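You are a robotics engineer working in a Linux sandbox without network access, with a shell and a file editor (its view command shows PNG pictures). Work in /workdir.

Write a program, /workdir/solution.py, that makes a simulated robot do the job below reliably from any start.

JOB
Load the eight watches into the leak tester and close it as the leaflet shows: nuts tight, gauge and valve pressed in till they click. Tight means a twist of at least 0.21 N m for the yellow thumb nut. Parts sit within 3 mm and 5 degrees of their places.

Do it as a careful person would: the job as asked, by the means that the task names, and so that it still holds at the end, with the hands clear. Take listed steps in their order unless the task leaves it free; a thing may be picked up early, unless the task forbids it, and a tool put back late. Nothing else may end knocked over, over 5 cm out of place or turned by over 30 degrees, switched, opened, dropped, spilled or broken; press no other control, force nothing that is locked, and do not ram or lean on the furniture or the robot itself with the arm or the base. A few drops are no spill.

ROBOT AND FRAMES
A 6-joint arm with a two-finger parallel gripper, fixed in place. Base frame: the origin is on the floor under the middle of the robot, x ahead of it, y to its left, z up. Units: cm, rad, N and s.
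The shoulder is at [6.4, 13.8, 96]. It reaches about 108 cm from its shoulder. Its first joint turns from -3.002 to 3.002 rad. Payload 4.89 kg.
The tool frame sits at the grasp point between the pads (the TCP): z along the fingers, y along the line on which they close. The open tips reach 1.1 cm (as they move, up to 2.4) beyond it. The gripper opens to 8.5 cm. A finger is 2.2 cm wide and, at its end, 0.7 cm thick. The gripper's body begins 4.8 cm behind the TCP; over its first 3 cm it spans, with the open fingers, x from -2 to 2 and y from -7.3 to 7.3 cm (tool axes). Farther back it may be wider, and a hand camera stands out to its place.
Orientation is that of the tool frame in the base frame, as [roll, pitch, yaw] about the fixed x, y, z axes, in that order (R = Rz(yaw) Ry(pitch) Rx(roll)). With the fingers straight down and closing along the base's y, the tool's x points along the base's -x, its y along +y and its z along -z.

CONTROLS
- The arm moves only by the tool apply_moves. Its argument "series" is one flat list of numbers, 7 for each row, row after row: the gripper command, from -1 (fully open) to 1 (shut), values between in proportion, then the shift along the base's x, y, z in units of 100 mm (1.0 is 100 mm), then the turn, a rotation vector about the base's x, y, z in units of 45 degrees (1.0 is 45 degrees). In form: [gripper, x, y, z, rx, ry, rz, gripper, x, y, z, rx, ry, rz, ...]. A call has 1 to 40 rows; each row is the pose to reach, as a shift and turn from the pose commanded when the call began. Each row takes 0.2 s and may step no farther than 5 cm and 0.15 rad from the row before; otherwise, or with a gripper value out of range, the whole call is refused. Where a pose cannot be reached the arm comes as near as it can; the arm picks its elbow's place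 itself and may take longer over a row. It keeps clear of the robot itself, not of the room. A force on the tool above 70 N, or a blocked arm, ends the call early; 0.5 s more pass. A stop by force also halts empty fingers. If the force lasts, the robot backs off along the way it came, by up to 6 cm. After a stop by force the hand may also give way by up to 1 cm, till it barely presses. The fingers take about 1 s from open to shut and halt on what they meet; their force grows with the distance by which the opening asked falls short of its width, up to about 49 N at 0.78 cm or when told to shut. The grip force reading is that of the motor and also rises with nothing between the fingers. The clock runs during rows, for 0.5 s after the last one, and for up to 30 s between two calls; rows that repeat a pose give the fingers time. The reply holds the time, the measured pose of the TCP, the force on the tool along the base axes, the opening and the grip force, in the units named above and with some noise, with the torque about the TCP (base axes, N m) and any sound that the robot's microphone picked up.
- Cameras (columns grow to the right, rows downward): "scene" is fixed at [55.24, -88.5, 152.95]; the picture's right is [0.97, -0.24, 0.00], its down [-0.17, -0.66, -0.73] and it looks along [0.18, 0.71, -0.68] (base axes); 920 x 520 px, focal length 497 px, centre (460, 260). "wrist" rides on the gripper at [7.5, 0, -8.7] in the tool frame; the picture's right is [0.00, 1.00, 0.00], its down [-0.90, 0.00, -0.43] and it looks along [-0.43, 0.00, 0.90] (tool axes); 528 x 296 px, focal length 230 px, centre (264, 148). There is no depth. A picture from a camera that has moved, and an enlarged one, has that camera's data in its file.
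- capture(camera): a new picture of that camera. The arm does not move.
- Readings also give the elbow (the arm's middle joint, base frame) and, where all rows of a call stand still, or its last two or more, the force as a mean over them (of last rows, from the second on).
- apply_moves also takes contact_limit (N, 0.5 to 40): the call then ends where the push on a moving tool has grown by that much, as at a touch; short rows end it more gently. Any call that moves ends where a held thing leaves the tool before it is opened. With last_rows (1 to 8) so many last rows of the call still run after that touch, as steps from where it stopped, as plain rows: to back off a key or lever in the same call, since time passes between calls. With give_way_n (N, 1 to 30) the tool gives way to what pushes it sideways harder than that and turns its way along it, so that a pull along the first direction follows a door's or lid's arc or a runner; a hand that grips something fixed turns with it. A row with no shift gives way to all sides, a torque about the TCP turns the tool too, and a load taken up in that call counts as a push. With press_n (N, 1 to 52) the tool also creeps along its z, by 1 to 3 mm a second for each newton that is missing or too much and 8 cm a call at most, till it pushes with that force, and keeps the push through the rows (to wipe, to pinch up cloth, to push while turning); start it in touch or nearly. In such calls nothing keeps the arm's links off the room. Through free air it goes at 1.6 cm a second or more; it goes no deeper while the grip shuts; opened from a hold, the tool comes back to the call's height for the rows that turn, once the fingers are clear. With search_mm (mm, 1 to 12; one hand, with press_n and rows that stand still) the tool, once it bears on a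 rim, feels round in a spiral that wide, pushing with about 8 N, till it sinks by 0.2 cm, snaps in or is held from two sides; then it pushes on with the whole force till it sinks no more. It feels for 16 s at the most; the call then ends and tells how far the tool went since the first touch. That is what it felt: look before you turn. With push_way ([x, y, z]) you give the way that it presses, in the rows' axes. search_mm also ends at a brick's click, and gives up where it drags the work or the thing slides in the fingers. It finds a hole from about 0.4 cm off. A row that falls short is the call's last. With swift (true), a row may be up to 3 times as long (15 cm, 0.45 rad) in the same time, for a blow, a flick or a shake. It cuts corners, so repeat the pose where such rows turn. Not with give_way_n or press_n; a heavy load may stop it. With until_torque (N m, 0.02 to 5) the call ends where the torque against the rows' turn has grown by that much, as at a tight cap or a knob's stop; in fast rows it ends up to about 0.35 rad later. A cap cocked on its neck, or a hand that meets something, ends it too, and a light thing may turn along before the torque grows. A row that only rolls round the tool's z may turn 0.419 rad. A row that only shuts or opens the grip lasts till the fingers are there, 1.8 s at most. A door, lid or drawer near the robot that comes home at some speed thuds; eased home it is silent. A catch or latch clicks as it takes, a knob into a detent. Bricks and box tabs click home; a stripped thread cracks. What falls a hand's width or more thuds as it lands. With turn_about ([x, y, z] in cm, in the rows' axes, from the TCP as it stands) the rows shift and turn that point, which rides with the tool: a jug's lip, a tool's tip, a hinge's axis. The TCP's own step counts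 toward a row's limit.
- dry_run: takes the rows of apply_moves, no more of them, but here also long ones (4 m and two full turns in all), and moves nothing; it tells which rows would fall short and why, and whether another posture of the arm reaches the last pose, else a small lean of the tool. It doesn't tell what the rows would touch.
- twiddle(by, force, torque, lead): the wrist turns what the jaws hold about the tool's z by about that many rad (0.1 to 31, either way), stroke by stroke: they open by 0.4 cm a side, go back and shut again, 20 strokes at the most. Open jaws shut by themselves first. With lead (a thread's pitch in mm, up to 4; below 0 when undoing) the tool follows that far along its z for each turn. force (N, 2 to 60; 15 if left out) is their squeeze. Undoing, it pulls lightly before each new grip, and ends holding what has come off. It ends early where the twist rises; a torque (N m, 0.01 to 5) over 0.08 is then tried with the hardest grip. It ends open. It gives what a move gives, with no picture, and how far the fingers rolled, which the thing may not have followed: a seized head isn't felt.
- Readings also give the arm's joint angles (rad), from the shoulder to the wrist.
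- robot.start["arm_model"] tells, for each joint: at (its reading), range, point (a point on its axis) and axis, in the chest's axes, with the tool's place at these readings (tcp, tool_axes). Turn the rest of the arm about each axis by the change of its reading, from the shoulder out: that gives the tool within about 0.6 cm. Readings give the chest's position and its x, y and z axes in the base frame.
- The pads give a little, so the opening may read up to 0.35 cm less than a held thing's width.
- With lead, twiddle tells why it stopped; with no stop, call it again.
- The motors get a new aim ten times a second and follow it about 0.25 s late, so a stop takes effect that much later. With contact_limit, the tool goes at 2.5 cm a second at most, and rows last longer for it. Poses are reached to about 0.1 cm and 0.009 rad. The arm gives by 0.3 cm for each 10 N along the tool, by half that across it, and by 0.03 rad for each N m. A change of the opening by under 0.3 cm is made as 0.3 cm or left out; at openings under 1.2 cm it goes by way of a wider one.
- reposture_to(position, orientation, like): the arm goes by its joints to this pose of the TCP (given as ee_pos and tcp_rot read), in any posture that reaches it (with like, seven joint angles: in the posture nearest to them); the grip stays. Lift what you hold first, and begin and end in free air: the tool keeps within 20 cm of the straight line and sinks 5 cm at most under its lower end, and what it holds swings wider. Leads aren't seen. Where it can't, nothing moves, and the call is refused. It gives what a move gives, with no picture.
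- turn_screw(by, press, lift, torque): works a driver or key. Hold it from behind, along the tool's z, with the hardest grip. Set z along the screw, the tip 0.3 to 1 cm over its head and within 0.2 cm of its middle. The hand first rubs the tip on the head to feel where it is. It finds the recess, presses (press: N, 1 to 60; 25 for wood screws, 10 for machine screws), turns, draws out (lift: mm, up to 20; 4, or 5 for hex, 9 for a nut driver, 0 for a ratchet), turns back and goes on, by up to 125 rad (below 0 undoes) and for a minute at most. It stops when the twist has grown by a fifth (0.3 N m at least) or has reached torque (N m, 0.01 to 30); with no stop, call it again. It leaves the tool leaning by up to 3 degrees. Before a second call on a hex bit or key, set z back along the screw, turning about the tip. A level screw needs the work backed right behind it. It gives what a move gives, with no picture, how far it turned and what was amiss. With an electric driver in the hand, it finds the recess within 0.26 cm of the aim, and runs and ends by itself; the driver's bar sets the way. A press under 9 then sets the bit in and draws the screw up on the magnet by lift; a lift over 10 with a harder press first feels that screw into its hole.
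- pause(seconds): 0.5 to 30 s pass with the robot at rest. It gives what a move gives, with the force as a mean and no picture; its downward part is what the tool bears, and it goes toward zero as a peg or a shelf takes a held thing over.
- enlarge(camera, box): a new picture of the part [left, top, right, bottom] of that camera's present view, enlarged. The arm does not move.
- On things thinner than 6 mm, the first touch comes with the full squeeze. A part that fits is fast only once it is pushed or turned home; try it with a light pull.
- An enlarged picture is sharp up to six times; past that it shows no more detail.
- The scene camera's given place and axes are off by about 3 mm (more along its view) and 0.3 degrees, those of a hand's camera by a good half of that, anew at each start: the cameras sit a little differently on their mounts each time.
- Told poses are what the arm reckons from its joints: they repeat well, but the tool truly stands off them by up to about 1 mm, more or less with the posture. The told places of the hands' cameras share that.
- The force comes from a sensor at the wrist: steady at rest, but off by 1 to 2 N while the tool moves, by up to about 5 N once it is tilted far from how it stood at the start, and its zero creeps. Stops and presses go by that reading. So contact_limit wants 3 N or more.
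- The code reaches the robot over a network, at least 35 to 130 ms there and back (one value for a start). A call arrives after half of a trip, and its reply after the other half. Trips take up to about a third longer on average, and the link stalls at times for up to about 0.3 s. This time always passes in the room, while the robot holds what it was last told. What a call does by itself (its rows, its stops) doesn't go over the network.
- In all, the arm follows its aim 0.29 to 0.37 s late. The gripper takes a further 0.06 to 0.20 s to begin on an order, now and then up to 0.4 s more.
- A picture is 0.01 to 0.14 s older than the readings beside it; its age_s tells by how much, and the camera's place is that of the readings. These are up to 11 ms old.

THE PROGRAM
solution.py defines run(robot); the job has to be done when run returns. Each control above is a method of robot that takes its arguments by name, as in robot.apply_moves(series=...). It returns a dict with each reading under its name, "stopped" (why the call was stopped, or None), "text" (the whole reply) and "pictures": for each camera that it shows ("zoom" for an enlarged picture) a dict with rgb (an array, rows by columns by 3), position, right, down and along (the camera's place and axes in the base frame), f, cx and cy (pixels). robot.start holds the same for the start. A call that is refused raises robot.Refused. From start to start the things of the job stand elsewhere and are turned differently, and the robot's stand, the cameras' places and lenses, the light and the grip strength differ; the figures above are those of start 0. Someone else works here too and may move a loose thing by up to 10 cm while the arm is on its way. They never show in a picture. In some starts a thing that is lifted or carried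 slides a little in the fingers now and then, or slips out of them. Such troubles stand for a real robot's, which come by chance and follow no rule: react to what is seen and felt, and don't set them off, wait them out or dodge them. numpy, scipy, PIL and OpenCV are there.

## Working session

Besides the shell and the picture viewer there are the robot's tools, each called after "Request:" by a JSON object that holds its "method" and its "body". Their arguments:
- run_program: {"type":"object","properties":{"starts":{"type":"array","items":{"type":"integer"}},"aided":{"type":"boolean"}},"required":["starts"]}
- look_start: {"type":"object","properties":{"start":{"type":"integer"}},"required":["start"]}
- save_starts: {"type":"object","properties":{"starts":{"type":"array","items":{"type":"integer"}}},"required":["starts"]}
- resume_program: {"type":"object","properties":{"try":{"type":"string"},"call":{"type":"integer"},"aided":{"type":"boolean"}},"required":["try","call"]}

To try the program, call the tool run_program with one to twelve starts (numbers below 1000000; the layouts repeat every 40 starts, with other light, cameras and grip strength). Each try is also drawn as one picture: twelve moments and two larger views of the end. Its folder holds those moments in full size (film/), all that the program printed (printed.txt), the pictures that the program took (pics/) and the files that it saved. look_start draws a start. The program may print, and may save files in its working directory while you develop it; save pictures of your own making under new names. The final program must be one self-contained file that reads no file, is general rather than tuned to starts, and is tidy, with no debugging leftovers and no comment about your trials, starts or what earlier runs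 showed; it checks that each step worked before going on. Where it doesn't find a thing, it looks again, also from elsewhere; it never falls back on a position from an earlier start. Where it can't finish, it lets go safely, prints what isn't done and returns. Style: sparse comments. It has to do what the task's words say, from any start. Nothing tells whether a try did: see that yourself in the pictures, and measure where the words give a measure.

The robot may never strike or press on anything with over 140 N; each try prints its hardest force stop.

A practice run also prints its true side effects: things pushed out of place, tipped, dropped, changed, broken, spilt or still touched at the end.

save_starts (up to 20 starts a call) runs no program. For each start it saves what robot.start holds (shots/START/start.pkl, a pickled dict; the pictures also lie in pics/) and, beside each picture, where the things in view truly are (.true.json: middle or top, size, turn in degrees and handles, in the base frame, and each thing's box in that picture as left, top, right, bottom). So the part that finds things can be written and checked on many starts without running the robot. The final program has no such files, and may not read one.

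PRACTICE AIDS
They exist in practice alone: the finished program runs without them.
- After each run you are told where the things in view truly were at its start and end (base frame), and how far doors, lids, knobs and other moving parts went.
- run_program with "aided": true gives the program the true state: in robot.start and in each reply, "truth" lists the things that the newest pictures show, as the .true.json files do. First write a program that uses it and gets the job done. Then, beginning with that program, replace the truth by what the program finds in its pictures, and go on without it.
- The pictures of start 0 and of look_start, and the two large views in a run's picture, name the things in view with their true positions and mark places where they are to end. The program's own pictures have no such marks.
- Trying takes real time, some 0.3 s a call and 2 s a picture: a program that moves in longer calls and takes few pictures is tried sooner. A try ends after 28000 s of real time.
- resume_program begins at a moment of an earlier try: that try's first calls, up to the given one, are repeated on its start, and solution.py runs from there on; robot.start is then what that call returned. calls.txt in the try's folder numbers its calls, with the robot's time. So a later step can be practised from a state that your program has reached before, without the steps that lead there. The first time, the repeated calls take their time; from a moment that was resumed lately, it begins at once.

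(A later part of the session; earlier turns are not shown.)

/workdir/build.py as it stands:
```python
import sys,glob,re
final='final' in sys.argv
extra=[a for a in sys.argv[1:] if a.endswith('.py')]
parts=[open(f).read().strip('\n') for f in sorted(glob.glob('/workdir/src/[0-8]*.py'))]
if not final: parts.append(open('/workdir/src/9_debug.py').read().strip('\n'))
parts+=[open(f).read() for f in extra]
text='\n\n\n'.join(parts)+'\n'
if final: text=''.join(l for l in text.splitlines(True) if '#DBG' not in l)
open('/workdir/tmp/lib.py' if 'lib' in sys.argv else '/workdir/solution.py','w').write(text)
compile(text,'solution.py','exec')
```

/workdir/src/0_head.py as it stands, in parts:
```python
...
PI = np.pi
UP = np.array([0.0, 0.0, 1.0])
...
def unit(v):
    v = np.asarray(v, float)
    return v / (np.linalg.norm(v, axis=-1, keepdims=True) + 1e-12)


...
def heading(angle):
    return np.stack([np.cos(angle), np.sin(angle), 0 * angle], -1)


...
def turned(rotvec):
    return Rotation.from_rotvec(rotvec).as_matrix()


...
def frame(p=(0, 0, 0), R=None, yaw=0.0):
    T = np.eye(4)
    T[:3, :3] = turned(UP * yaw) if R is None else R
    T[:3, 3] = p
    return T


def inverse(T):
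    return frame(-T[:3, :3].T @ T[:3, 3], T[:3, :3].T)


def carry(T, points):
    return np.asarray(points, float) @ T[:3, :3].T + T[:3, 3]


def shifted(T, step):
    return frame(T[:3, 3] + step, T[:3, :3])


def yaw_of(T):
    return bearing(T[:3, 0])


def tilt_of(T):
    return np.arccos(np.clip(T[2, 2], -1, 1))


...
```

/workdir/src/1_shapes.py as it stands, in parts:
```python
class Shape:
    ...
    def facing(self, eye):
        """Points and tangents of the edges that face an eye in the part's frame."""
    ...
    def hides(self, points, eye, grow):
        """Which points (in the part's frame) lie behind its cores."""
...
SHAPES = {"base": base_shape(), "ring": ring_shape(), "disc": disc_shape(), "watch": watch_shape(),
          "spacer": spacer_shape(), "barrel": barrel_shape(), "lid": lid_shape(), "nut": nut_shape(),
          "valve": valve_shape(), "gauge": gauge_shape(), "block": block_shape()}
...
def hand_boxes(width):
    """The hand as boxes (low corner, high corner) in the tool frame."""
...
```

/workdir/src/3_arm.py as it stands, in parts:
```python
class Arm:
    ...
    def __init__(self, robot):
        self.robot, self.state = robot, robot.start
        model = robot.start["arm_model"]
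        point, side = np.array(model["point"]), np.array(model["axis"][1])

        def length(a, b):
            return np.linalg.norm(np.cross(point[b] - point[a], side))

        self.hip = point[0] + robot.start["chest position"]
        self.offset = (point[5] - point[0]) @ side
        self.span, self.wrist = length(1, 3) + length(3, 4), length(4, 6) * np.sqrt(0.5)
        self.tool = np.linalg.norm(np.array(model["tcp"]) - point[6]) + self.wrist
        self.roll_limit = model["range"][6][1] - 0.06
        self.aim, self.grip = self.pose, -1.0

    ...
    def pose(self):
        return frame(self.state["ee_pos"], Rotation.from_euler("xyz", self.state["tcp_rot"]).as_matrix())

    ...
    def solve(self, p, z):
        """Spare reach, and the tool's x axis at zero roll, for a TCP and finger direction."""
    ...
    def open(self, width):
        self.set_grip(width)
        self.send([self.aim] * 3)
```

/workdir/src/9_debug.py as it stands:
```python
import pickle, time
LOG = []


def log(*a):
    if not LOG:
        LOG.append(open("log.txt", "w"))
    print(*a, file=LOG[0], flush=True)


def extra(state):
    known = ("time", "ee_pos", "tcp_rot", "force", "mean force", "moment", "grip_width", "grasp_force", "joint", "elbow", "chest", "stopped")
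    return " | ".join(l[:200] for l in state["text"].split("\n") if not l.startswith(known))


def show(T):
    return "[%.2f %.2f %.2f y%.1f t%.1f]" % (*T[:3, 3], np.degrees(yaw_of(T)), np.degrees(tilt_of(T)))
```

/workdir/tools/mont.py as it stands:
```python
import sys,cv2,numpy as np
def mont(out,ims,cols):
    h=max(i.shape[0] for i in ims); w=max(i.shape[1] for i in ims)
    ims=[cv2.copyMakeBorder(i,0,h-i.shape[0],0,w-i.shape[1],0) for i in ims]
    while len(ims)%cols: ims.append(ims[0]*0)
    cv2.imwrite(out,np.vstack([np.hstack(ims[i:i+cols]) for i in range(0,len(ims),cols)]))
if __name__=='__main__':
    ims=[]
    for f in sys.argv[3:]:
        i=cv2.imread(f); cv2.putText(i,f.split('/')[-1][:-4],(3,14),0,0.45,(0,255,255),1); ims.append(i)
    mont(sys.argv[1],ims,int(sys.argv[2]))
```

Request:
{"method": "run_program", "body": {"starts": [3,6,13,17,19,45]}}

```text
start 3: the program ran to its end; ended at 15 s after 14 calls; force stops 0; side effects: none; picture: runs/009_start3/film.png
truly, at the start (base frame, cm): red sealing ring middle [80.1, 22.8, 75.5], turned -15.0 degrees; clear pressure barrel middle [82.8, -0.1, 77.5], turned -67.0 degrees; blue pressure lid middle [76.7, -45.1, 75.7], turned 117.0 degrees; carousel disc middle [61.0, 28.6, 74.8], turned 91.0 degrees; orange spacer middle [49.6, -15.5, 74.6], turned -10.0 degrees; sealed grey watch middle [53.6, -35.4, 74.5], turned -23.0 degrees; sealed grey watch middle [57.6, -62.1, 74.5], turned 119.0 degrees; sealed grey watch middle [76.9, -69.9, 74.5], turned -2.0 degrees; sealed grey watch middle [51.3, -68.9, 74.5], turned 48.0 degrees; carousel disc middle [54.9, 7.3, 74.8], turned -105.0 degrees; orange spacer middle [56.5, -16.2, 74.6], turned -71.0 degrees; sealed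 grey watch middle [49.0, -48.1, 74.5], turned 157.0 degrees; sealed grey watch middle [49.2, -6.9, 74.5], turned -16.0 degrees; sealed grey watch middle [60.2, -42.5, 74.5], turned -170.0 degrees; sealed grey watch middle [59.7, -52.0, 74.5], turned -117.0 degrees; yellow thumb nut middle [50.1, -63.1, 74.9], turned 178.0 degrees
truly, at the end (base frame, cm): red sealing ring middle [80.1, 22.8, 75.5], turned -15.0 degrees; clear pressure barrel middle [82.8, -0.1, 77.5], turned -67.0 degrees; blue pressure lid middle [76.7, -45.1, 75.7], turned 117.0 degrees; sealed grey watch middle [53.6, -35.4, 74.5], turned -23.0 degrees; sealed grey watch middle [57.6, -62.1, 74.5], turned 119.0 degrees; sealed grey watch middle [76.9, -69.9, 74.5], turned -2.0 degrees; sealed grey watch middle [51.3, -68.9, 74.5], turned 48.0 degrees; carousel disc middle [54.9, 7.3, 74.8], turned -105.0 degrees; sealed grey watch middle [49.0, -48.1, 74.5], turned 157.0 degrees; sealed grey watch middle [60.2, -42.5, 74.5], turned -170.0 degrees; sealed grey watch middle [59.7, -52.0, 74.5], turned -117.0 degrees; yellow thumb nut middle [50.1, -63.1, 74.9], turned 178.0 degrees; yellow thumb nut middle [50.7, -55.9, 74.9], turned 110.0 degrees; yellow thumb nut middle [73.3, -61.8, 74.9], turned -174.0 degrees; pressure gauge middle [68.2, -1.4, 75.8], turned 176.0 degrees; red relief valve middle [54.8, -46.6, 74.9], turned -33.0 degrees

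start 6: the program ran to its end; ended at 16 s after 14 calls; force stops 0; side effects: none; picture: runs/009_start6/film.png
truly, at the start (base frame, cm): red sealing ring middle [86.9, 24.5, 75.5], turned 1.0 degrees; clear pressure barrel middle [81.0, 1.7, 77.5], turned 2.0 degrees; blue pressure lid middle [85.6, -48.7, 75.7], turned 92.0 degrees; carousel disc middle [65.5, 24.5, 74.8], turned -176.0 degrees; orange spacer middle [61.1, -7.7, 74.6], turned 6.0 degrees; sealed grey watch middle [53.4, -34.3, 74.5], turned 88.0 degrees; sealed grey watch middle [55.6, -44.1, 74.5], turned -109.0 degrees; sealed grey watch middle [58.4, -68.0, 74.5], turned -86.0 degrees; sealed grey watch middle [74.3, -63.0, 74.5], turned 74.0 degrees; carousel disc middle [61.6, 4.9, 74.8], turned 69.0 degrees; orange spacer middle [58.6, -12.9, 74.6], turned -41.0 degrees; sealed grey watch middle [70.2, -33.7, 74.5], turned -106.0 degrees; sealed grey watch middle [63.4, -40.1, 74.5], turned -88.0 degrees; sealed grey watch middle [58.4, -62.0, 74.5], turned -173.0 degrees; sealed grey watch middle [70.3, -53.4, 74.5], turned -65.0 degrees; yellow thumb nut middle [65.6, -65.0, 74.9], turned -104.0 degrees
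truly, at the end (base frame, cm): red sealing ring middle [86.9, 24.5, 75.5], turned 1.0 degrees; clear pressure barrel middle [81.0, 1.7, 77.5], turned 2.0 degrees; blue pressure lid middle [85.6, -48.7, 75.7], turned 92.0 degrees; carousel disc middle [65.5, 24.5, 74.8], turned -176.0 degrees; orange spacer middle [61.1, -7.7, 74.6], turned 6.0 degrees; sealed grey watch middle [53.4, -34.3, 74.5], turned 88.0 degrees; sealed grey watch middle [55.6, -44.1, 74.5], turned -109.0 degrees; sealed grey watch middle [58.4, -68.0, 74.5], turned -86.0 degrees; sealed grey watch middle [74.3, -63.0, 74.5], turned 74.0 degrees; carousel disc middle [61.6, 4.9, 74.8], turned 69.0 degrees; orange spacer middle [58.6, -12.9, 74.6], turned -41.0 degrees; sealed grey watch middle [70.2, -33.7, 74.5], turned -106.0 degrees; sealed grey watch middle [63.4, -40.1, 74.5], turned -88.0 degrees; sealed grey watch middle [58.4, -62.0, 74.5], turned -173.0 degrees; sealed grey watch middle [70.3, -53.4, 74.5], turned -65.0 degrees; yellow thumb nut middle [65.6, -65.0, 74.9], turned -104.0 degrees

start 13: the program ran to its end; ended at 15 s after 14 calls; force stops 0; side effects: none; picture: runs/009_start13/film.png
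truly, at the start (base frame, cm): red sealing ring middle [78.5, 27.0, 75.5], turned 1.0 degrees; clear pressure barrel middle [78.5, 3.7, 77.5], turned 0.0 degrees; blue pressure lid middle [87.4, -47.8, 75.7], turned -178.0 degrees; carousel disc middle [60.7, 24.8, 74.8], turned -100.0 degrees; orange spacer middle [57.1, -7.9, 74.6], turned 125.0 degrees; sealed grey watch middle [57.7, -37.4, 74.5], turned -15.0 degrees; sealed grey watch middle [78.4, -68.2, 74.5], turned -21.0 degrees; sealed grey watch middle [56.5, -43.4, 74.5], turned -178.0 degrees; sealed grey watch middle [61.9, -63.2, 74.5], turned -16.0 degrees; carousel disc middle [60.5, 5.9, 74.8], turned -55.0 degrees; orange spacer middle [57.9, -14.8, 74.6], turned 119.0 degrees; sealed grey watch middle [71.9, -44.9, 74.5], turned 73.0 degrees; sealed grey watch middle [64.0, -42.7, 74.5], turned -82.0 degrees; sealed grey watch middle [68.5, -31.9, 74.5], turned 78.0 degrees; sealed grey watch middle [68.8, -56.3, 74.5], turned -120.0 degrees; yellow thumb nut middle [56.1, -61.3, 74.9], turned 96.0 degrees
truly, at the end (base frame, cm): red sealing ring middle [78.5, 27.0, 75.5], turned 1.0 degrees; clear pressure barrel middle [78.5, 3.7, 77.5], turned 0.0 degrees; blue pressure lid middle [87.4, -47.8, 75.7], turned -178.0 degrees; carousel disc middle [60.7, 24.8, 74.8], turned -100.0 degrees; orange spacer middle [57.1, -7.9, 74.6], turned 125.0 degrees; sealed grey watch middle [57.7, -37.4, 74.5], turned -15.0 degrees; sealed grey watch middle [78.4, -68.2, 74.5], turned -21.0 degrees; sealed grey watch middle [56.5, -43.4, 74.5], turned -178.0 degrees; sealed grey watch middle [61.9, -63.2, 74.5], turned -16.0 degrees; carousel disc middle [60.5, 5.9, 74.8], turned -55.0 degrees; orange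 spacer middle [57.9, -14.8, 74.6], turned 119.0 degrees; sealed grey watch middle [71.9, -44.9, 74.5], turned 73.0 degrees; sealed grey watch middle [64.0, -42.7, 74.5], turned -82.0 degrees; sealed grey watch middle [68.5, -31.9, 74.5], turned 78.0 degrees; sealed grey watch middle [68.8, -56.3, 74.5], turned -120.0 degrees; yellow thumb nut middle [56.1, -61.3, 74.9], turned 96.0 degrees

start 17: the program ran to its end; ended at 17 s after 14 calls; force stops 0; side effects: none; picture: runs/009_start17/film.png
truly, at the start (base frame, cm): red sealing ring middle [80.8, 28.9, 75.5], turned 7.0 degrees; clear pressure barrel middle [89.9, 8.4, 77.5], turned -104.0 degrees; blue pressure lid middle [86.5, -39.4, 75.7], turned 5.0 degrees; carousel disc middle [62.8, 29.5, 74.8], turned -83.0 degrees; orange spacer middle [57.5, -9.7, 74.6], turned 115.0 degrees; sealed grey watch middle [54.2, -28.8, 74.5], turned 14.0 degrees; sealed grey watch middle [60.5, -36.9, 74.5], turned -81.0 degrees; sealed grey watch middle [54.8, -39.5, 74.5], turned -84.0 degrees; sealed grey watch middle [62.0, -56.9, 74.5], turned -24.0 degrees; carousel disc middle [63.4, 8.8, 74.8], turned -87.0 degrees; orange spacer middle [62.8, -11.2, 74.6], turned 26.0 degrees; sealed grey watch middle [71.5, -29.8, 74.5], turned -33.0 degrees; sealed grey watch middle [82.7, -65.4, 74.5], turned -161.0 degrees; sealed grey watch middle [63.2, -43.1, 74.5], turned -97.0 degrees; sealed grey watch middle [70.6, -53.4, 74.5], turned -121.0 degrees; yellow thumb nut middle [70.3, -67.9, 74.9], turned 81.0 degrees
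truly, at the end (base frame, cm): red sealing ring middle [80.8, 28.9, 75.5], turned 7.0 degrees; clear pressure barrel middle [89.9, 8.4, 77.5], turned -104.0 degrees; blue pressure lid middle [86.5, -39.4, 75.7], turned 5.0 degrees; carousel disc middle [62.8, 29.5, 74.8], turned -83.0 degrees; orange spacer middle [57.5, -9.7, 74.6], turned 115.0 degrees; sealed grey watch middle [54.2, -28.8, 74.5], turned 14.0 degrees; sealed grey watch middle [60.5, -36.9, 74.5], turned -81.0 degrees; sealed grey watch middle [54.8, -39.5, 74.5], turned -84.0 degrees; sealed grey watch middle [62.0, -56.9, 74.5], turned -24.0 degrees; carousel disc middle [63.4, 8.8, 74.8], turned -87.0 degrees; orange spacer middle [62.8, -11.2, 74.6], turned 26.0 degrees; sealed grey watch middle [71.5, -29.8, 74.5], turned -33.0 degrees; sealed grey watch middle [82.7, -65.4, 74.5], turned -161.0 degrees; sealed grey watch middle [63.2, -43.1, 74.5], turned -97.0 degrees; sealed grey watch middle [70.6, -53.4, 74.5], turned -121.0 degrees; yellow thumb nut middle [70.3, -67.9, 74.9], turned 81.0 degrees

start 19: the program ran to its end; ended at 16 s after 14 calls; force stops 0; side effects: none; picture: runs/009_start19/film.png
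truly, at the start (base frame, cm): red sealing ring middle [89.1, -17.3, 75.5], turned -55.0 degrees; clear pressure barrel middle [75.0, -39.3, 77.5], turned 63.0 degrees; blue pressure lid middle [41.9, -70.5, 75.7], turned 104.0 degrees; carousel disc middle [72.6, -6.4, 74.8], turned -120.0 degrees; orange spacer middle [43.6, -27.0, 74.6], turned -73.0 degrees; sealed grey watch middle [22.2, -52.8, 74.5], turned -130.0 degrees; sealed grey watch middle [26.7, -58.7, 74.5], turned -48.0 degrees; sealed grey watch middle [19.0, -72.7, 74.5], turned 159.0 degrees; sealed grey watch middle [1.8, -67.3, 74.5], turned 118.0 degrees; carousel disc middle [60.8, -20.0, 74.8], turned -158.0 degrees; orange spacer middle [47.0, -23.5, 74.6], turned -120.0 degrees; sealed grey watch middle [33.0, -46.7, 74.5], turned -138.0 degrees; sealed grey watch middle [15.8, -65.8, 74.5], turned -131.0 degrees; sealed grey watch middle [32.2, -55.4, 74.5], turned 111.0 degrees; sealed grey watch middle [20.2, -61.3, 74.5], turned -156.0 degrees; yellow thumb nut middle [7.7, -71.7, 74.9], turned 8.0 degrees
truly, at the end (base frame, cm): red sealing ring middle [89.1, -17.3, 75.5], turned -55.0 degrees; clear pressure barrel middle [75.0, -39.3, 77.5], turned 63.0 degrees; blue pressure lid middle [41.9, -70.5, 75.7], turned 104.0 degrees; carousel disc middle [72.6, -6.4, 74.8], turned -120.0 degrees; orange spacer middle [43.6, -27.0, 74.6], turned -73.0 degrees; sealed grey watch middle [22.2, -52.8, 74.5], turned -130.0 degrees; sealed grey watch middle [26.7, -58.7, 74.5], turned -48.0 degrees; sealed grey watch middle [19.0, -72.7, 74.5], turned 159.0 degrees; sealed grey watch middle [1.8, -67.3, 74.5], turned 118.0 degrees; carousel disc middle [60.8, -20.0, 74.8], turned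 -158.0 degrees; orange spacer middle [47.0, -23.5, 74.6], turned -120.0 degrees; sealed grey watch middle [33.0, -46.7, 74.5], turned -138.0 degrees; sealed grey watch middle [15.8, -65.8, 74.5], turned -131.0 degrees; sealed grey watch middle [32.2, -55.4, 74.5], turned 111.0 degrees; sealed grey watch middle [20.2, -61.3, 74.5], turned -156.0 degrees; yellow thumb nut middle [7.7, -71.7, 74.9], turned 8.0 degrees

start 45: the program ran to its end; ended at 16 s after 14 calls; force stops 0; side effects: none; picture: runs/009_start45/film.png
truly, at the start (base frame, cm): red sealing ring middle [87.1, 31.7, 75.5], turned 7.0 degrees; clear pressure barrel middle [91.3, 7.6, 77.5], turned 112.0 degrees; blue pressure lid middle [90.4, -36.6, 75.7], turned -14.0 degrees; carousel disc middle [67.4, 25.0, 74.8], turned -108.0 degrees; orange spacer middle [62.5, 10.4, 74.6], turned -21.0 degrees; sealed grey watch middle [63.3, -28.1, 74.5], turned -81.0 degrees; sealed grey watch middle [63.4, -35.4, 74.5], turned -113.0 degrees; sealed grey watch middle [62.4, -43.8, 74.5], turned -115.0 degrees; sealed grey watch middle [63.5, -53.1, 74.5], turned -80.0 degrees; carousel disc middle [73.1, 7.9, 74.8], turned 88.0 degrees; orange spacer middle [60.4, 5.7, 74.6], turned 175.0 degrees; sealed grey watch middle [71.5, -35.2, 74.5], turned 71.0 degrees; sealed grey watch middle [62.7, -9.6, 74.5], turned -37.0 degrees; sealed grey watch middle [70.1, -42.1, 74.5], turned -68.0 degrees; sealed grey watch middle [71.6, -53.3, 74.5], turned -61.0 degrees; yellow thumb nut middle [89.0, -53.6, 74.9], turned 52.0 degrees
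truly, at the end (base frame, cm): clear pressure barrel middle [91.3, 7.6, 77.5], turned 112.0 degrees; blue pressure lid middle [90.4, -36.6, 75.7], turned -14.0 degrees; orange spacer middle [62.5, 10.4, 74.6], turned -21.0 degrees; sealed grey watch middle [63.3, -28.1, 74.5], turned -81.0 degrees; sealed grey watch middle [63.4, -35.4, 74.5], turned -113.0 degrees; sealed grey watch middle [62.4, -43.8, 74.5], turned -115.0 degrees; sealed grey watch middle [63.5, -53.1, 74.5], turned -80.0 degrees; carousel disc middle [73.1, 7.9, 74.8], turned 88.0 degrees; orange spacer middle [60.4, 5.7, 74.6], turned 175.0 degrees; sealed grey watch middle [71.5, -35.2, 74.5], turned 71.0 degrees; sealed grey watch middle [62.7, -9.6, 74.5], turned -37.0 degrees; sealed grey watch middle [70.1, -42.1, 74.5], turned -68.0 degrees; sealed grey watch middle [71.6, -53.3, 74.5], turned -61.0 degrees; yellow thumb nut middle [89.0, -53.6, 74.9], turned 52.0 degrees; yellow thumb nut middle [76.2, -60.8, 74.9], turned -58.0 degrees; yellow thumb nut middle [81.7, -54.6, 74.9], turned 131.0 degrees
```

```bash
cd /workdir
grep -v move runs/009_start17/log.txt | head -7; python3 - <<'EOF'
import pickle,sys,cv2; sys.path.insert(0,'tools')
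from mont import mont
ims=[]
for s,ks in ((6,('over','t1','t4')),(17,('over','t1','t4')),(13,('over','t2','t5'))):
    S=pickle.load(open(f'runs/009_start{s}/survey.pkl','rb'))
    ims+=[S[k]['rgb'][...,::-1] for k in ks]
mont('tmp/m.png',ims,3)
EOF
```

```text
[ 87. -13.  74.] -0.15913672579869362
over 18.45857816988859 -0.2296544987095772
[-0.389, 0.188, 0.0, 1.372, 1.655, 1.55, -0.229] -0.22957993540053925 18.448802094165913
t0 19.67365797393147 0.24368079160699618
[0.246, 0.209, 0.0, 1.417, 1.676, 1.585, 0.243] 0.24217866758036438 19.616055445102305
t1 10.797768093710246 0.1931378467262218
[0.197, 0.536, 0.0, 1.047, 1.782, 1.609, 0.19] 0.1894179415065273 10.96980017023472
```

View /workdir/tmp/m.png

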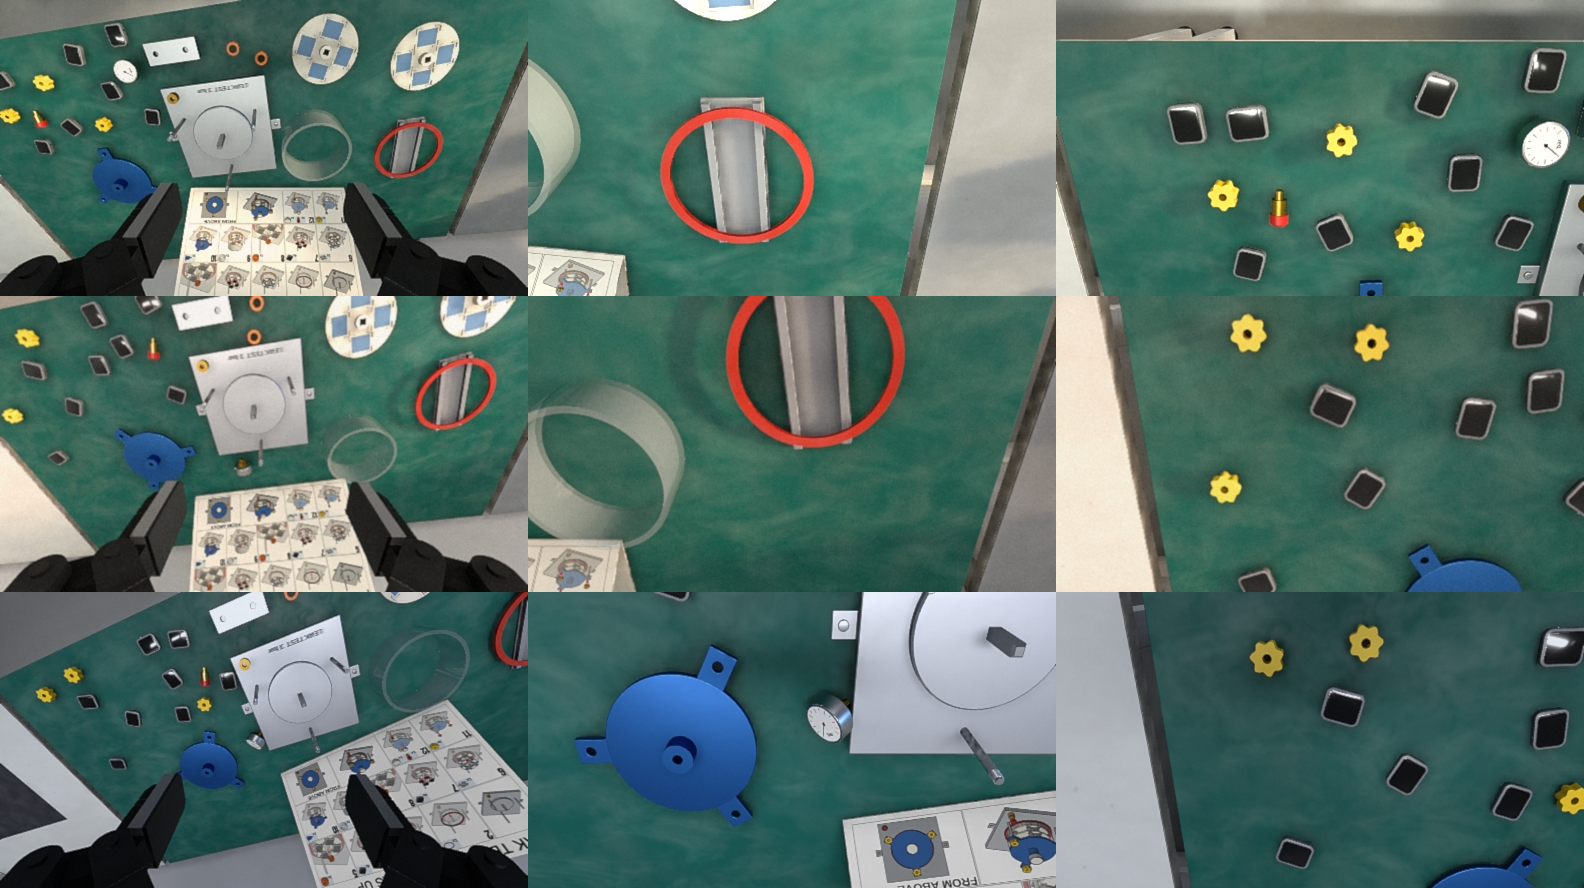

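```bash
cd /workdir; cat > src/2_vision.py <<'EOF'
class View:
    """A picture with its camera; mount is the hand camera's offset from its given place."""

    def __init__(self, picture, mount=None, gain=1.0, tool=None, width=8.5):
        self.rgb = (picture["rgb"] * gain).astype(np.float32)
        self.size = np.array(self.rgb.shape[1::-1])
        self.f, self.centre = picture["f"], np.array([picture["cx"], picture["cy"]])
        axes = np.column_stack([picture[k] for k in ("right", "down", "along")])
        self.given = frame(picture["position"], Rotation.from_matrix(axes).as_matrix())
        self.tool, self.hand = tool, hand_boxes(width)
        self.cache = {}
        self.remount(np.eye(4) if mount is None else mount)

    def remount(self, mount):
        self.pose = self.given @ mount
        self.eye = self.pose[:3, 3]

    def project(self, points):
        q = (points - self.eye) @ self.pose[:3, :3]
        return q[..., :2] / np.maximum(q[..., 2:], 0.5) * self.f + self.centre

    def scale(self, point):
        return self.f / max((point - self.eye) @ self.pose[:3, 2], 1.0)

    def inside(self, uv, border=3):
        return ((uv > border) & (uv < self.size - border)).all(-1)

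    def sample(self, image, uv):
        at = (uv.reshape(-1, uv.shape[-2], 2) - 0.5).astype(np.float32)
        return cv2.remap(image, at, None, cv2.INTER_LINEAR).reshape(uv.shape[:-1] + image.shape[2:])

    def behind_hand(self, points):
        if self.tool is None:
            return np.zeros(len(points), bool)
        local = carry(inverse(self.tool), points)[:, None]
        d = carry(inverse(self.tool), self.eye) - local + 1e-9
        boxes = self.hand[:-2]
        ta, tb = (boxes[:, 0] - 0.05 - local) / d, (boxes[:, 1] + 0.05 - local) / d
        enter, leave = np.minimum(ta, tb).max(2), np.maximum(ta, tb).min(2)
        return (np.minimum(leave, 1) > np.maximum(enter, 0)).any(1)

    def sees(self, points, others=()):
        seen = self.inside(self.project(points)) & ~self.behind_hand(points)
        for kind, T in others:
            back = inverse(T)
            seen &= ~SHAPES[kind].hides(carry(back, points), carry(back, self.eye), 0.06)
        return seen

    def edges(self, kind, T, others=()):
        """The visible edge points of a part, their pixels and their normals in the picture."""
        shape, eye = SHAPES[kind], carry(inverse(T), self.eye)
        P, tangent = shape.facing(eye)
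        free = ~shape.hides(P, eye, -0.04)
        P, tangent = carry(T, P[free]), tangent[free] @ T[:3, :3].T
        seen = self.sees(P, others)
        P, tangent = P[seen], tangent[seen]
        uv = self.project(P)
        along = unit(self.project(P + 0.01 * tangent) - uv)
        return P, uv, np.stack([-along[:, 1], along[:, 0]], 1)

    def grain(self, blur):
        """Edge direction (as a doubled angle) times a saturating edge strength."""
        blur = 2 ** (round(2 * np.log2(max(blur, 1.0))) / 2)
        if blur not in self.cache:
            smooth = cv2.GaussianBlur(self.rgb, (0, 0), blur)
            gx, gy = (cv2.Sobel(smooth, -1, *d) * blur / 8 for d in ((1, 0), (0, 1)))
            xx, xy, yy = (gx * gx).sum(2), (gx * gy).sum(2), (gy * gy).sum(2)
            floor = 2 * np.sqrt(np.median(xx + yy)) + 3
            self.cache[blur] = np.dstack([xx - yy, 2 * xy]) / (xx + yy + floor ** 2)[..., None]
        return self.cache[blur]

    def strength(self, uv, normal, blur):
        doubled = np.stack([normal[:, 0] ** 2 - normal[:, 1] ** 2, 2 * normal.prod(1)], 1)
        return (self.sample(self.grain(blur), uv) * doubled).sum(-1)

    def offsets(self, uv, normal, reach):
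        """How far along each normal the nearest clear edge lies, and whether there is one."""
        if "smooth" not in self.cache:
            self.cache["smooth"] = cv2.GaussianBlur(self.rgb, (0, 0), 0.7)
        s = np.arange(-reach - 1.5, reach + 1.6, 0.5)
        line = uv[:, None] + s[:, None] * normal[:, None]
        side = normal[:, None, ::-1] * [1, -1]
        profile = sum(self.sample(self.cache["smooth"], line + k * side) for k in (-1, 0, 1)) / 3
        g, s = np.linalg.norm(profile[:, 2:] - profile[:, :-2], axis=2), s[1:-1]
        before, mid, after = g[:, :-2], g[:, 1:-1], g[:, 2:]
        peaks = mid * ((mid >= before) & (mid > after))
        at = np.arange(len(g)), (peaks / (peaks + 12) * np.exp(-(s[1:-1] / reach) ** 2 / 2)).argmax(1)
        shift = (before[at] - after[at]) / np.minimum(before[at] - 2 * mid[at] + after[at], -1e-6) / 4
        found = s[1:-1][at[1]] + shift
        clear = self.strength(uv + found[:, None] * normal, normal, 1.0) > 0.12
        return found, clear & (peaks[at] > 2)

    def slopes(self, P, normal):
        """How far each edge moves along its normal for a shift of its point."""
        q = (P - self.eye) @ self.pose[:3, :3]
        local = np.column_stack([normal, -(normal * q[:, :2]).sum(1) / q[:, 2]]) * self.f / q[:, 2:]
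        return local @ self.pose[:3, :3].T

    def mask(self, name):
        if name not in self.cache:
            hue, sat, value = cv2.split(cv2.cvtColor(cv2.GaussianBlur(self.rgb, (0, 0), 0.8), cv2.COLOR_RGB2HSV))
            mat = (hue > 125) & (hue < 192) & (sat > 0.2)
            level = np.median(value[mat]) if mat.mean() > 0.03 else 70.0
            masks = {"mat": mat, "bare": ~mat,
                     "red": ((hue > 340) | (hue < 15)) & (sat > 0.42) & (value > 25),
                     "orange": (hue > 15) & (hue < 39) & (sat > 0.5) & (value > 40),
                     "gold": (hue > 36) & (hue < 72) & (sat > 0.3) & (value > 35),
                     "blue": (hue > 198) & (hue < 245) & (sat > 0.45) & (value > 30),
                     "white": (sat < 0.25) & (value > min(1.15 * level, 150)),
                     "grey": (sat < 0.33) | (value < 0.45 * level)}
            self.cache.update({k: m.astype(np.float32) for k, m in masks.items()})
        return self.cache[name]

    def plan(self, image, z, step):
        """An image redrawn as seen from above at height z, with the place of each cell."""
        corners = np.array([[0, 0], [1, 0], [0, 1], [1, 1]]) * self.size
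        rays = np.column_stack([(corners - self.centre) / self.f, np.ones(4)]) @ self.pose[:3, :3].T
        ground = self.eye[:2] + rays[:, :2] / np.maximum(-rays[:, 2:], 0.15) * (self.eye[2] - z)
        low, high = np.clip(ground.min(0), -30, 125), np.clip(ground.max(0), -30, 125)
        low[1], high[1] = np.clip([ground[:, 1].min(), ground[:, 1].max()], -120, 120)
        x, y = np.meshgrid(*(np.arange(a - step, b + step, step) for a, b in zip(low, high)), indexing="ij")
        places = np.dstack([x, y, np.full_like(x, z)])
        return self.sample(image, self.project(places)), places


class Fit:
    """A part's pose with the share of its edges (support) and colours that agree."""

    def __init__(self, kind, pose, support=0.0, colour=0.0, seen=0):
        self.kind, self.pose, self.support, self.colour, self.seen = kind, pose, support, colour, seen

    @property
    def middle(self):
        return carry(self.pose, UP * SHAPES[self.kind].height / 2)

    @property
    def good(self):
        return self.support > 0.55 and self.colour > 0.55 and self.seen >= 20

    def __repr__(self):  #DBG
        return "%s%s s%.2f c%.2f n%d" % (self.kind, show(self.pose), self.support, self.colour, self.seen)  #DBG


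FLAT = (1.0, 1.0, 0.02, 0.003, 0.003, 0.3)
LOOSE = (1.0, 1.0, 0.3, 0.1, 0.1, 0.3)


def grid(reach, count, first=(1, 0, 0), second=(0, 1, 0)):
    a, b = np.meshgrid(*[np.linspace(-reach, reach, count)] * 2)
    return np.outer(a, first) + np.outer(b, second)


def scan(view, kind, poses, shifts, step, others=(), keep=1):
    """The best of the poses, each tried at every shift."""
    results = []
    for T in poses:
        P, _, normal = view.edges(kind, T, others)
        if len(P) >= 10:
            thin = slice(None, None, len(P) // 150 + 1)
            blur = 0.55 * step * view.scale(T[:3, 3])
            score = view.strength(view.project(P[thin] + shifts[:, None]), normal[thin], blur).mean(1)
            results.append((score.max(), shifted(T, shifts[score.argmax()])))
    return [T for _, T in sorted(results, key=lambda r: -r[0])[:keep]]


def refine(views, kind, T, spread=FLAT, axes=np.eye(3), others=(), reach=0.25, pivot=None):
    """Pulls a pose onto the edges; spread is how far it may shift and turn along the axes."""
    pivot = carry(T, UP * SHAPES[kind].height / 2) if pivot is None else pivot
    start, x, prior = T, np.zeros(6), np.diag(np.array(spread, float) ** -2)
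    for share in (1.0, 0.6, 0.3, 0.15, 0.1):
        rows, gaps, widths = [], [], []
        for view in views:
            P, uv, normal = view.edges(kind, T, others)
            if len(P):
                width = np.clip(share * reach * view.scale(pivot), 1.5, 25)
                gap, found = view.offsets(uv, normal, width)
                slope = view.slopes(P, normal)[found]
                rows.append(np.hstack([slope @ axes, np.cross(P[found] - pivot - axes @ x[:3], slope) @ axes]))
                gaps.append(gap[found])
                widths.append(np.full(found.sum(), max(0.5, width / 4)))
        if sum(map(len, gaps)) < 8:
            return Fit(kind, T)
        x = x + robust_step(np.vstack(rows), np.concatenate(gaps), np.concatenate(widths), prior, x)
        R = turned(axes @ x[3:])
        T = frame(pivot + axes @ x[:3] - R @ pivot, R) @ start
    return judge(views, kind, T, others)


def robust_step(rows, gaps, widths, prior, x):
    step = np.zeros(len(x))
    for _ in range(6):
        weight = min(1.0, 60 / len(gaps)) / (widths ** 2 + (gaps - rows @ step) ** 2)
        step = np.linalg.solve(rows.T * weight @ rows + prior, rows.T * weight @ gaps - prior @ x)
    return step


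def judge(views, kind, T, others=()):
    hits, colours, shape = [], [], SHAPES[kind]
    for view in views:
        _, uv, normal = view.edges(kind, T, others)
        if len(uv):
            slack = max(0.8, 0.035 * view.scale(T[:3, 3]))
            gap, found = view.offsets(uv, normal, 2 * slack)
            hits += list(found & (abs(gap) < slack))
        for name, P in shape.paint:
            P = carry(T, P[~shape.hides(P, carry(inverse(T), view.eye), -0.04)])
            P = P[view.sees(P, others)]
            if len(P):
                colours += list(view.sample(view.mask(name), view.project(P)))
    return Fit(kind, T, np.mean(hits) if hits else 0.0, np.mean(colours) if colours else 1.0, len(hits))


def resting(kind, place, bench):
    """The ways in which a part may lie with its middle over a place."""
    shape, spot = SHAPES[kind], np.array([place[0], place[1], bench])
    count = 1 if shape.period is None else int(np.ceil(shape.period * max(shape.radius, 3) / 0.7))
    poses = [frame(spot, yaw=k * (shape.period or 0) / count) for k in range(count)]
    if kind == "ring":
        poses.append(frame(spot + UP * 1.3))
    if kind in ("valve", "gauge"):
        tilt, height, middle = (1.446, 0.66, 3.1) if kind == "valve" else (0.835, 0.24, 2.6)
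        for a in np.arange(24) * PI / 12:
            R = turned(UP * a) @ turned([0, tilt, 0])
            poses.append(frame(spot + UP * height - R[:, 2] * [middle, middle, 0], R))
    return poses


def match(view, kind, place, bench, reach=0.9, others=()):
    """Fits a part that lies about at a place."""
    fits = []
    for T in scan(view, kind, resting(kind, place, bench), grid(reach, 11), reach / 5, others, keep=2):
        fits.append(settle([view], kind, T, others))
    return max(fits, key=lambda fit: fit.support * fit.colour, default=Fit(kind, np.eye(4)))


def settle(views, kind, T, others=(), reach=0.3):
    """Refines the pose of a part at rest."""
    free = kind == "ring" or tilt_of(T) > 0.1
    return refine(views, kind, T, (1.0, 1.0, 0.1, 0.03, 0.03, 0.3) if free else FLAT, others=others, reach=reach)


# Colour, height, and the radii between which the colour is present and absent.
CUES = {"base": ("bare", 1.6, (0, 10.5), (16, 18)), "ring": ("red", 1.6, (6.8, 7.8), (0, 5.5)),
        "lid": ("blue", 1.3, (0, 7.2), (7.8, 9.5)), "disc": ("bare", 0.4, (0, 6.2), (6.8, 7.8)),
        "block": ("bare", 1.8, (0, 2.4), (5.6, 6.4)), "nut": ("gold", 1.5, (0.5, 1.3), (2.2, 2.8)),
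        "spacer": ("orange", 0.9, (0.6, 1.2), (1.9, 2.4)), "valve": ("red", 1.2, (0, 0.8), (1.7, 2.6)),
        "watch": ("grey", 0.8, (0, 1.6), (2.7, 3.3)), "gauge": ("bare", 2.4, (0, 1.8), (3.4, 4.0)),
        "barrel": (None, 7.0, (6.9, 7.4), (7.7, 8.2))}


def seeds(view, kind, bench):
    """Likely places of a kind of part, the likeliest first."""
    colour, height, present, absent = CUES[kind]
    step = 0.5 if kind in ("base", "lid") else 0.25
    image = view.mask(colour) if colour else np.log(view.rgb[..., 0] + 15)
    known = view.plan(np.ones(view.rgb.shape[:2], np.float32), bench + height, step)[0]
    top, places = view.plan(image, bench + height, step)
    n = int(max(present[1], absent[1]) / step) + 1
    r = np.hypot(*np.mgrid[-n:n + 1, -n:n + 1]) * step

    def mean(low, high):
        kernel = ((r >= low) & (r <= high)).astype(np.float32)
        total, share = (cv2.filter2D(m, -1, kernel / kernel.sum(), borderType=cv2.BORDER_CONSTANT) for m in (top, known))
        return total / np.maximum(share, 0.05), share

    score, share = mean(*present)
    score = (score - mean(*absent)[0] if colour else 5 * (score - np.maximum(mean(*absent)[0], mean(6.1, 6.6)[0]))) * (share > 0.6)
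    found = []
    while len(found) < 12 and score.max() > 0.3:
        place = places[np.unravel_index(score.argmax(), score.shape)]
        found.append(place)
        score[np.linalg.norm(places - place, axis=2) < max(present[1], 2.0)] = 0
    return found


def calibrate(views, base):
    """The hand camera's mount and the base's pose that fit all views of the base together."""
    mount, x = np.eye(4), np.zeros(10)
    prior = np.diag(np.array([0.3, 0.3, 0.3, 0.005, 0.005, 0.005, 1.0, 1.0, 0.1, 0.05]) ** -2)
    start = base
    for reach in (0.6, 0.45, 0.3, 0.2, 0.1, 0.07, 0.07):
        rows, gaps, widths = [], [], []
        for view in views:
            view.remount(mount)
            P, uv, normal = view.edges("base", base)
            width = max(1.5, reach * view.scale(base[:3, 3]))
            gap, found = view.offsets(uv, normal, width)
            P, slope, axes = P[found], view.slopes(P, normal)[found], view.pose[:3, :3]
            rows.append(np.hstack([-slope @ axes, -np.cross(P - view.eye, slope) @ axes,
                                   slope, np.cross(P - base[:3, 3], slope)[:, 2:]]))
            gaps.append(gap[found])
            widths.append(np.full(found.sum(), max(0.4, width / 4)))
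        x = x + robust_step(np.vstack(rows), np.concatenate(gaps), np.concatenate(widths), prior / 8, x)
        mount = frame(x[:3], turned(x[3:6]))
        base = frame(start[:3, 3] + x[6:9], yaw=yaw_of(start) + x[9])
    for view in views:
        view.remount(mount)
    log("calibration", np.round(x, 4), [judge([v], "base", base) for v in views])  #DBG
    return mount, base
EOF
cat > tools/t1.py <<'EOF'
import sys,json,time; sys.path[:0]=['/workdir/tmp','/workdir/tools']
from lib import *
names={'ring':'ring','barrel':'barrel','lid':'lid','disc':'disc','spacer':'spacer','watch':'watch','nut':'nut'}
for s in map(int,sys.argv[1:]):
    S=pickle.load(open(f'/workdir/runs/009_start{s}/survey.pkl','rb'))
    tr=json.load(open(f'/workdir/shots/{s}/pics/000_scene.true.json'))['things']
    v=View(S['over'],tool=S['over']['tool']); t=time.time()
    fs=[match(v,'base',p,74,reach=2.0) for p in seeds(v,'base',74)]
    print(s,'BASE',fs,round(time.time()-t,1))
    b=max(fs,key=lambda f:f.support*f.colour)
    c=np.median(v.sample(v.rgb,v.project(carry(b.pose,heading(np.arange(24)*.26)*8+UP*1.6))),0); gain=c.mean()/c
    res={}; t=time.time()
    for k in [f't{i}' for i in range(6)]:
        v=View(S[k],gain=gain,tool=S[k]['tool'])
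        for kind in CUES:
            if kind=='base': continue
            for p in seeds(v,kind,74):
                f=match(v,kind,p,74)
                d=[np.linalg.norm(f.middle[:2]-x['centre'][:2]) for x in tr if kind in x['name']]
                true=bool(d) and min(d)<(2 if kind=='lid' else .6)
                if true or f.support*f.colour>.25 or not d and f.support>.45: res.setdefault((kind,true),[]).append('%.2f/%.2f'%(f.support,f.colour)+('' if true else '@%.0f,%.0f'%tuple(f.middle[:2])))
    for k in sorted(res): print('  ',k[0],'T' if k[1] else 'x',' '.join(res[k]))
    print('  time',round(time.time()-t,1),gain.round(2))
EOF
python3 build.py lib; cd tmp; python3 ../tools/t1.py 13 17
```

```text
13 BASE [base[76.01 -18.55 74.00 y-0.1 t0.0] s0.92 c1.00 n297, base[46.24 -62.46 74.00 y109.5 t0.0] s0.17 c1.00 n168, base[66.37 -87.45 74.00 y56.8 t0.1] s0.17 c1.00 n142, base[104.15 -20.97 74.00 y171.6 t0.0] s0.19 c1.00 n217, base[97.68 5.64 74.00 y145.0 t0.0] s0.25 c0.00 n306, base[88.34 -50.29 74.00 y-83.7 t0.1] s0.19 c0.00 n241, base[77.73 -87.46 74.00 y26.9 t0.0] s0.09 c0.00 n256, base[98.10 -75.60 74.00 y132.5 t0.0] s0.00 c0.00 n0, base[111.50 11.57 74.00 y121.7 t0.1] s0.30 c0.00 n289, base[45.88 -52.32 74.00 y101.7 t0.0] s0.17 c1.00 n171, base[66.82 -18.58 74.00 y-179.7 t0.1] s0.34 c0.00 n241] 2.3
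   barrel x 0.26/1.00@76,24 0.26/1.00@76,24
   barrel T 0.97/1.00
   block x 0.46/1.00@74,26 0.50/1.00@77,26 0.51/1.00@76,27 0.26/1.00@66,-11 0.35/1.00@68,-12 0.32/1.00@64,27 0.29/1.00@58,26 0.26/1.00@57,22 0.38/1.00@59,8 0.30/1.00@62,8 0.43/1.00@86,-12 0.39/1.00@78,27 0.45/1.00@81,27 0.33/1.00@83,-9 0.31/1.00@84,-12 0.42/1.00@77,27 0.35/1.00@91,9 0.35/1.00@74,27 0.37/1.00@94,11 0.26/1.00@99,-27 0.36/1.00@100,-27 0.37/1.00@98,-24 0.31/1.00@85,-12 1.00/1.00@58,-25 0.33/1.00@58,-27 0.48/1.00@80,-44 0.32/1.00@58,-22 0.45/1.00@80,-45 0.26/1.00@80,-41 0.27/1.00@56,-43 0.41/1.00@81,-45 0.33/1.00@80,-45 0.38/1.00@70,-37 0.26/1.00@63,-44 0.38/1.00@81,-45 0.29/1.00@82,-49 0.35/1.00@81,-44 0.26/1.00@55,-42 0.35/1.00@72,-39
   disc x 0.27/1.00@101,-23
   disc T 0.99/1.00 1.00/1.00
   gauge x 0.26/1.00@79,26 0.29/1.00@56,21 0.38/1.00@64,26 0.31/1.00@90,9 0.35/1.00@84,26 0.31/1.00@76,26 0.39/1.00@84,26 0.32/1.00@103,12 0.32/1.00@105,11 0.26/1.00@82,27 0.70/1.00@83,-31 0.28/1.00@98,-28 0.33/0.86@84,-30 0.31/1.00@57,-22 0.27/1.00@57,-28 0.47/1.00@80,-48 0.30/1.00@81,-49 0.47/0.28@58,-44 0.45/1.00@81,-50
   lid T 1.00/1.00
   nut x 0.44/0.63@100,4 0.99/1.00@71,-39 0.31/1.00@67,-27 0.96/1.00@57,-70 0.98/1.00@71,-39 0.98/1.00@57,-70 1.00/1.00@71,-39
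   nut T 0.97/1.00 1.00/1.00
   ring T 0.76/1.00 0.83/1.00
   spacer T 0.95/1.00 0.98/1.00 0.99/1.00
   valve x 0.49/0.11@102,-4 0.67/0.73@66,-36
   watch x 0.30/1.00@64,28 0.34/1.00@64,21 0.30/1.00@58,28 0.30/1.00@62,11 0.32/1.00@65,5 0.30/1.00@57,21 0.29/1.00@56,7 0.44/1.00@50,15 0.27/1.00@66,-10 0.26/1.00@87,2 0.26/1.00@86,-9 0.49/0.94@75,-6 0.26/1.00@84,28 0.34/1.00@84,26 0.33/1.00@84,-32 0.33/1.00@97,-27 0.29/1.00@96,-21 0.30/0.92@97,-24 0.33/1.00@96,-19 0.46/1.00@95,-9 0.29/0.96@97,-24 0.41/1.00@104,-22 0.38/1.00@103,-4 0.33/0.85@75,-31 0.33/0.93@57,-41 0.38/1.00@57,-44 0.42/1.00@65,-43 0.40/1.00@62,-62
   watch T 0.88/1.00 0.99/1.00 0.79/1.00 0.78/1.00 0.88/1.00 0.87/1.00 0.87/1.00 0.87/1.00 0.87/1.00 0.90/1.00 0.98/1.00 0.72/1.00 0.69/1.00 0.83/1.00 0.89/1.00 0.87/1.00 0.89/1.00 0.99/1.00 0.72/1.00
  time 10.1 [1.04 1.02 0.95]
17 BASE [base[75.89 -13.33 74.00 y-0.2 t0.0] s0.91 c1.00 n296, base[113.46 53.67 74.00 y-29.6 t0.0] s0.17 c1.00 n145, base[86.48 -85.04 74.00 y90.3 t0.0] s0.23 c1.00 n92, base[108.32 4.85 74.00 y-135.9 t0.0] s0.29 c1.00 n175, base[85.30 -40.44 74.00 y162.3 t0.1] s0.14 c0.00 n259, base[78.07 28.33 74.00 y-57.5 t0.0] s0.16 c0.00 n295, base[122.58 -54.54 74.00 y-20.4 t0.0] s0.25 c1.00 n76, base[111.93 -25.44 74.00 y-96.2 t0.0] s0.21 c0.00 n301, base[95.89 -81.57 74.00 y30.3 t0.0] s0.06 c1.00 n150, base[126.02 48.44 74.00 y131.6 t0.0] s0.14 c1.00 n111, base[120.57 14.45 74.00 y-136.2 t0.0] s0.35 c1.00 n60, base[83.78 27.34 74.00 y12.4 t0.0] s0.12 c0.00 n298] 2.5
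   barrel x 0.28/1.00@78,28 0.53/1.00@79,29
   barrel T 0.79/1.00
   block x 0.50/1.00@80,29 0.26/1.00@74,28 0.35/1.00@57,51 0.36/1.00@61,51 0.51/1.00@78,29 0.25/1.00@63,51 0.29/1.00@75,26 0.29/1.00@63,27 0.30/1.00@60,28 0.42/1.00@81,29 0.43/1.00@83,51 0.37/1.00@85,51 0.44/1.00@83,29 0.26/1.00@95,3 0.29/1.00@87,51 0.27/1.00@90,51 0.29/1.00@86,28 0.36/1.00@104,-34 0.38/1.00@105,6 0.36/1.00@105,-31 0.35/1.00@83,-22 0.38/1.00@105,-34 0.52/1.00@105,2 0.30/1.00@93,-44 0.35/1.00@83,-4 0.26/1.00@92,-19 1.00/1.00@57,-19 0.36/1.00@62,7 0.34/1.00@81,-37 0.36/1.00@81,-43 0.28/1.00@61,5 0.36/1.00@57,-17 0.29/1.00@52,-28 0.37/1.00@57,-21 0.35/1.00@54,-39 0.26/1.00@66,8 0.33/1.00@63,-43 0.29/1.00@83,-65 0.33/1.00@81,-44 0.35/1.00@81,-39 0.39/1.00@82,-45 0.33/1.00@81,-45 0.46/1.00@52,-41 0.32/1.00@83,-37 0.30/1.00@81,-45
   disc x 0.28/1.00@107,3 0.27/1.00@107,-3 0.28/1.00@63,8
   disc T 0.99/1.00 0.90/1.00
   gauge x 0.29/1.00@58,49 0.49/1.00@82,12 0.48/1.00@81,-2 0.27/1.00@80,30 0.27/1.00@80,49 0.27/1.00@82,49 0.28/1.00@102,-34 0.47/1.00@106,6 0.41/1.00@100,4 0.39/1.00@75,-3 0.45/0.42@53,-28 0.49/0.00@62,-42 0.46/0.27@71,-30 0.49/0.14@54,-38 0.26/1.00@58,-22 0.49/0.17@55,-40 0.32/1.00@59,4 0.54/0.00@82,-65 0.49/0.00@70,-31
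   lid T 0.91/1.00 0.90/1.00
   nut x 0.38/0.67@91,-19 0.30/1.00@66,-22 0.67/1.00@56,-64 0.73/1.00@56,-53
   nut T 0.85/1.00 0.77/1.00
   ring T 0.76/1.00 0.78/1.00
   spacer T 0.83/1.00 0.90/1.00
   valve x 0.58/0.50@75,23 0.47/0.50@76,36 0.46/0.89@62,-31
   watch x 0.35/1.00@75,-1 0.45/1.00@84,11 0.48/1.00@82,-4 0.35/1.00@55,51 0.27/1.00@58,51 0.35/1.00@76,28 0.37/1.00@76,29 0.31/1.00@66,26 0.35/1.00@66,6 0.27/1.00@60,26 0.26/1.00@60,6 0.38/1.00@79,51 0.31/1.00@82,51 0.33/1.00@86,31 0.26/1.00@87,1 0.28/1.00@86,29 0.36/1.00@79,50 0.40/0.83@93,-19 0.29/1.00@102,-29 0.33/1.00@102,-33 0.41/1.00@100,12 0.28/1.00@102,-30 0.41/0.80@75,-26 0.27/1.00@75,-2 0.44/1.00@84,6 0.34/1.00@60,5 0.32/1.00@83,9 0.27/1.00@57,-23 0.30/1.00@66,-4 0.50/1.00@68,8 0.53/1.00@61,-37 0.50/1.00@64,-43 0.31/1.00@82,-65 0.27/1.00@83,-66
   watch T 0.83/1.00 0.52/1.00 0.67/1.00 0.74/1.00 0.71/1.00 0.83/1.00 0.80/1.00 0.61/1.00 0.69/1.00 0.48/1.00 0.55/1.00 0.59/1.00 0.49/1.00 0.59/1.00 0.78/1.00 0.48/1.00
  time 10.4 [0.98 1.01 1.02]
```

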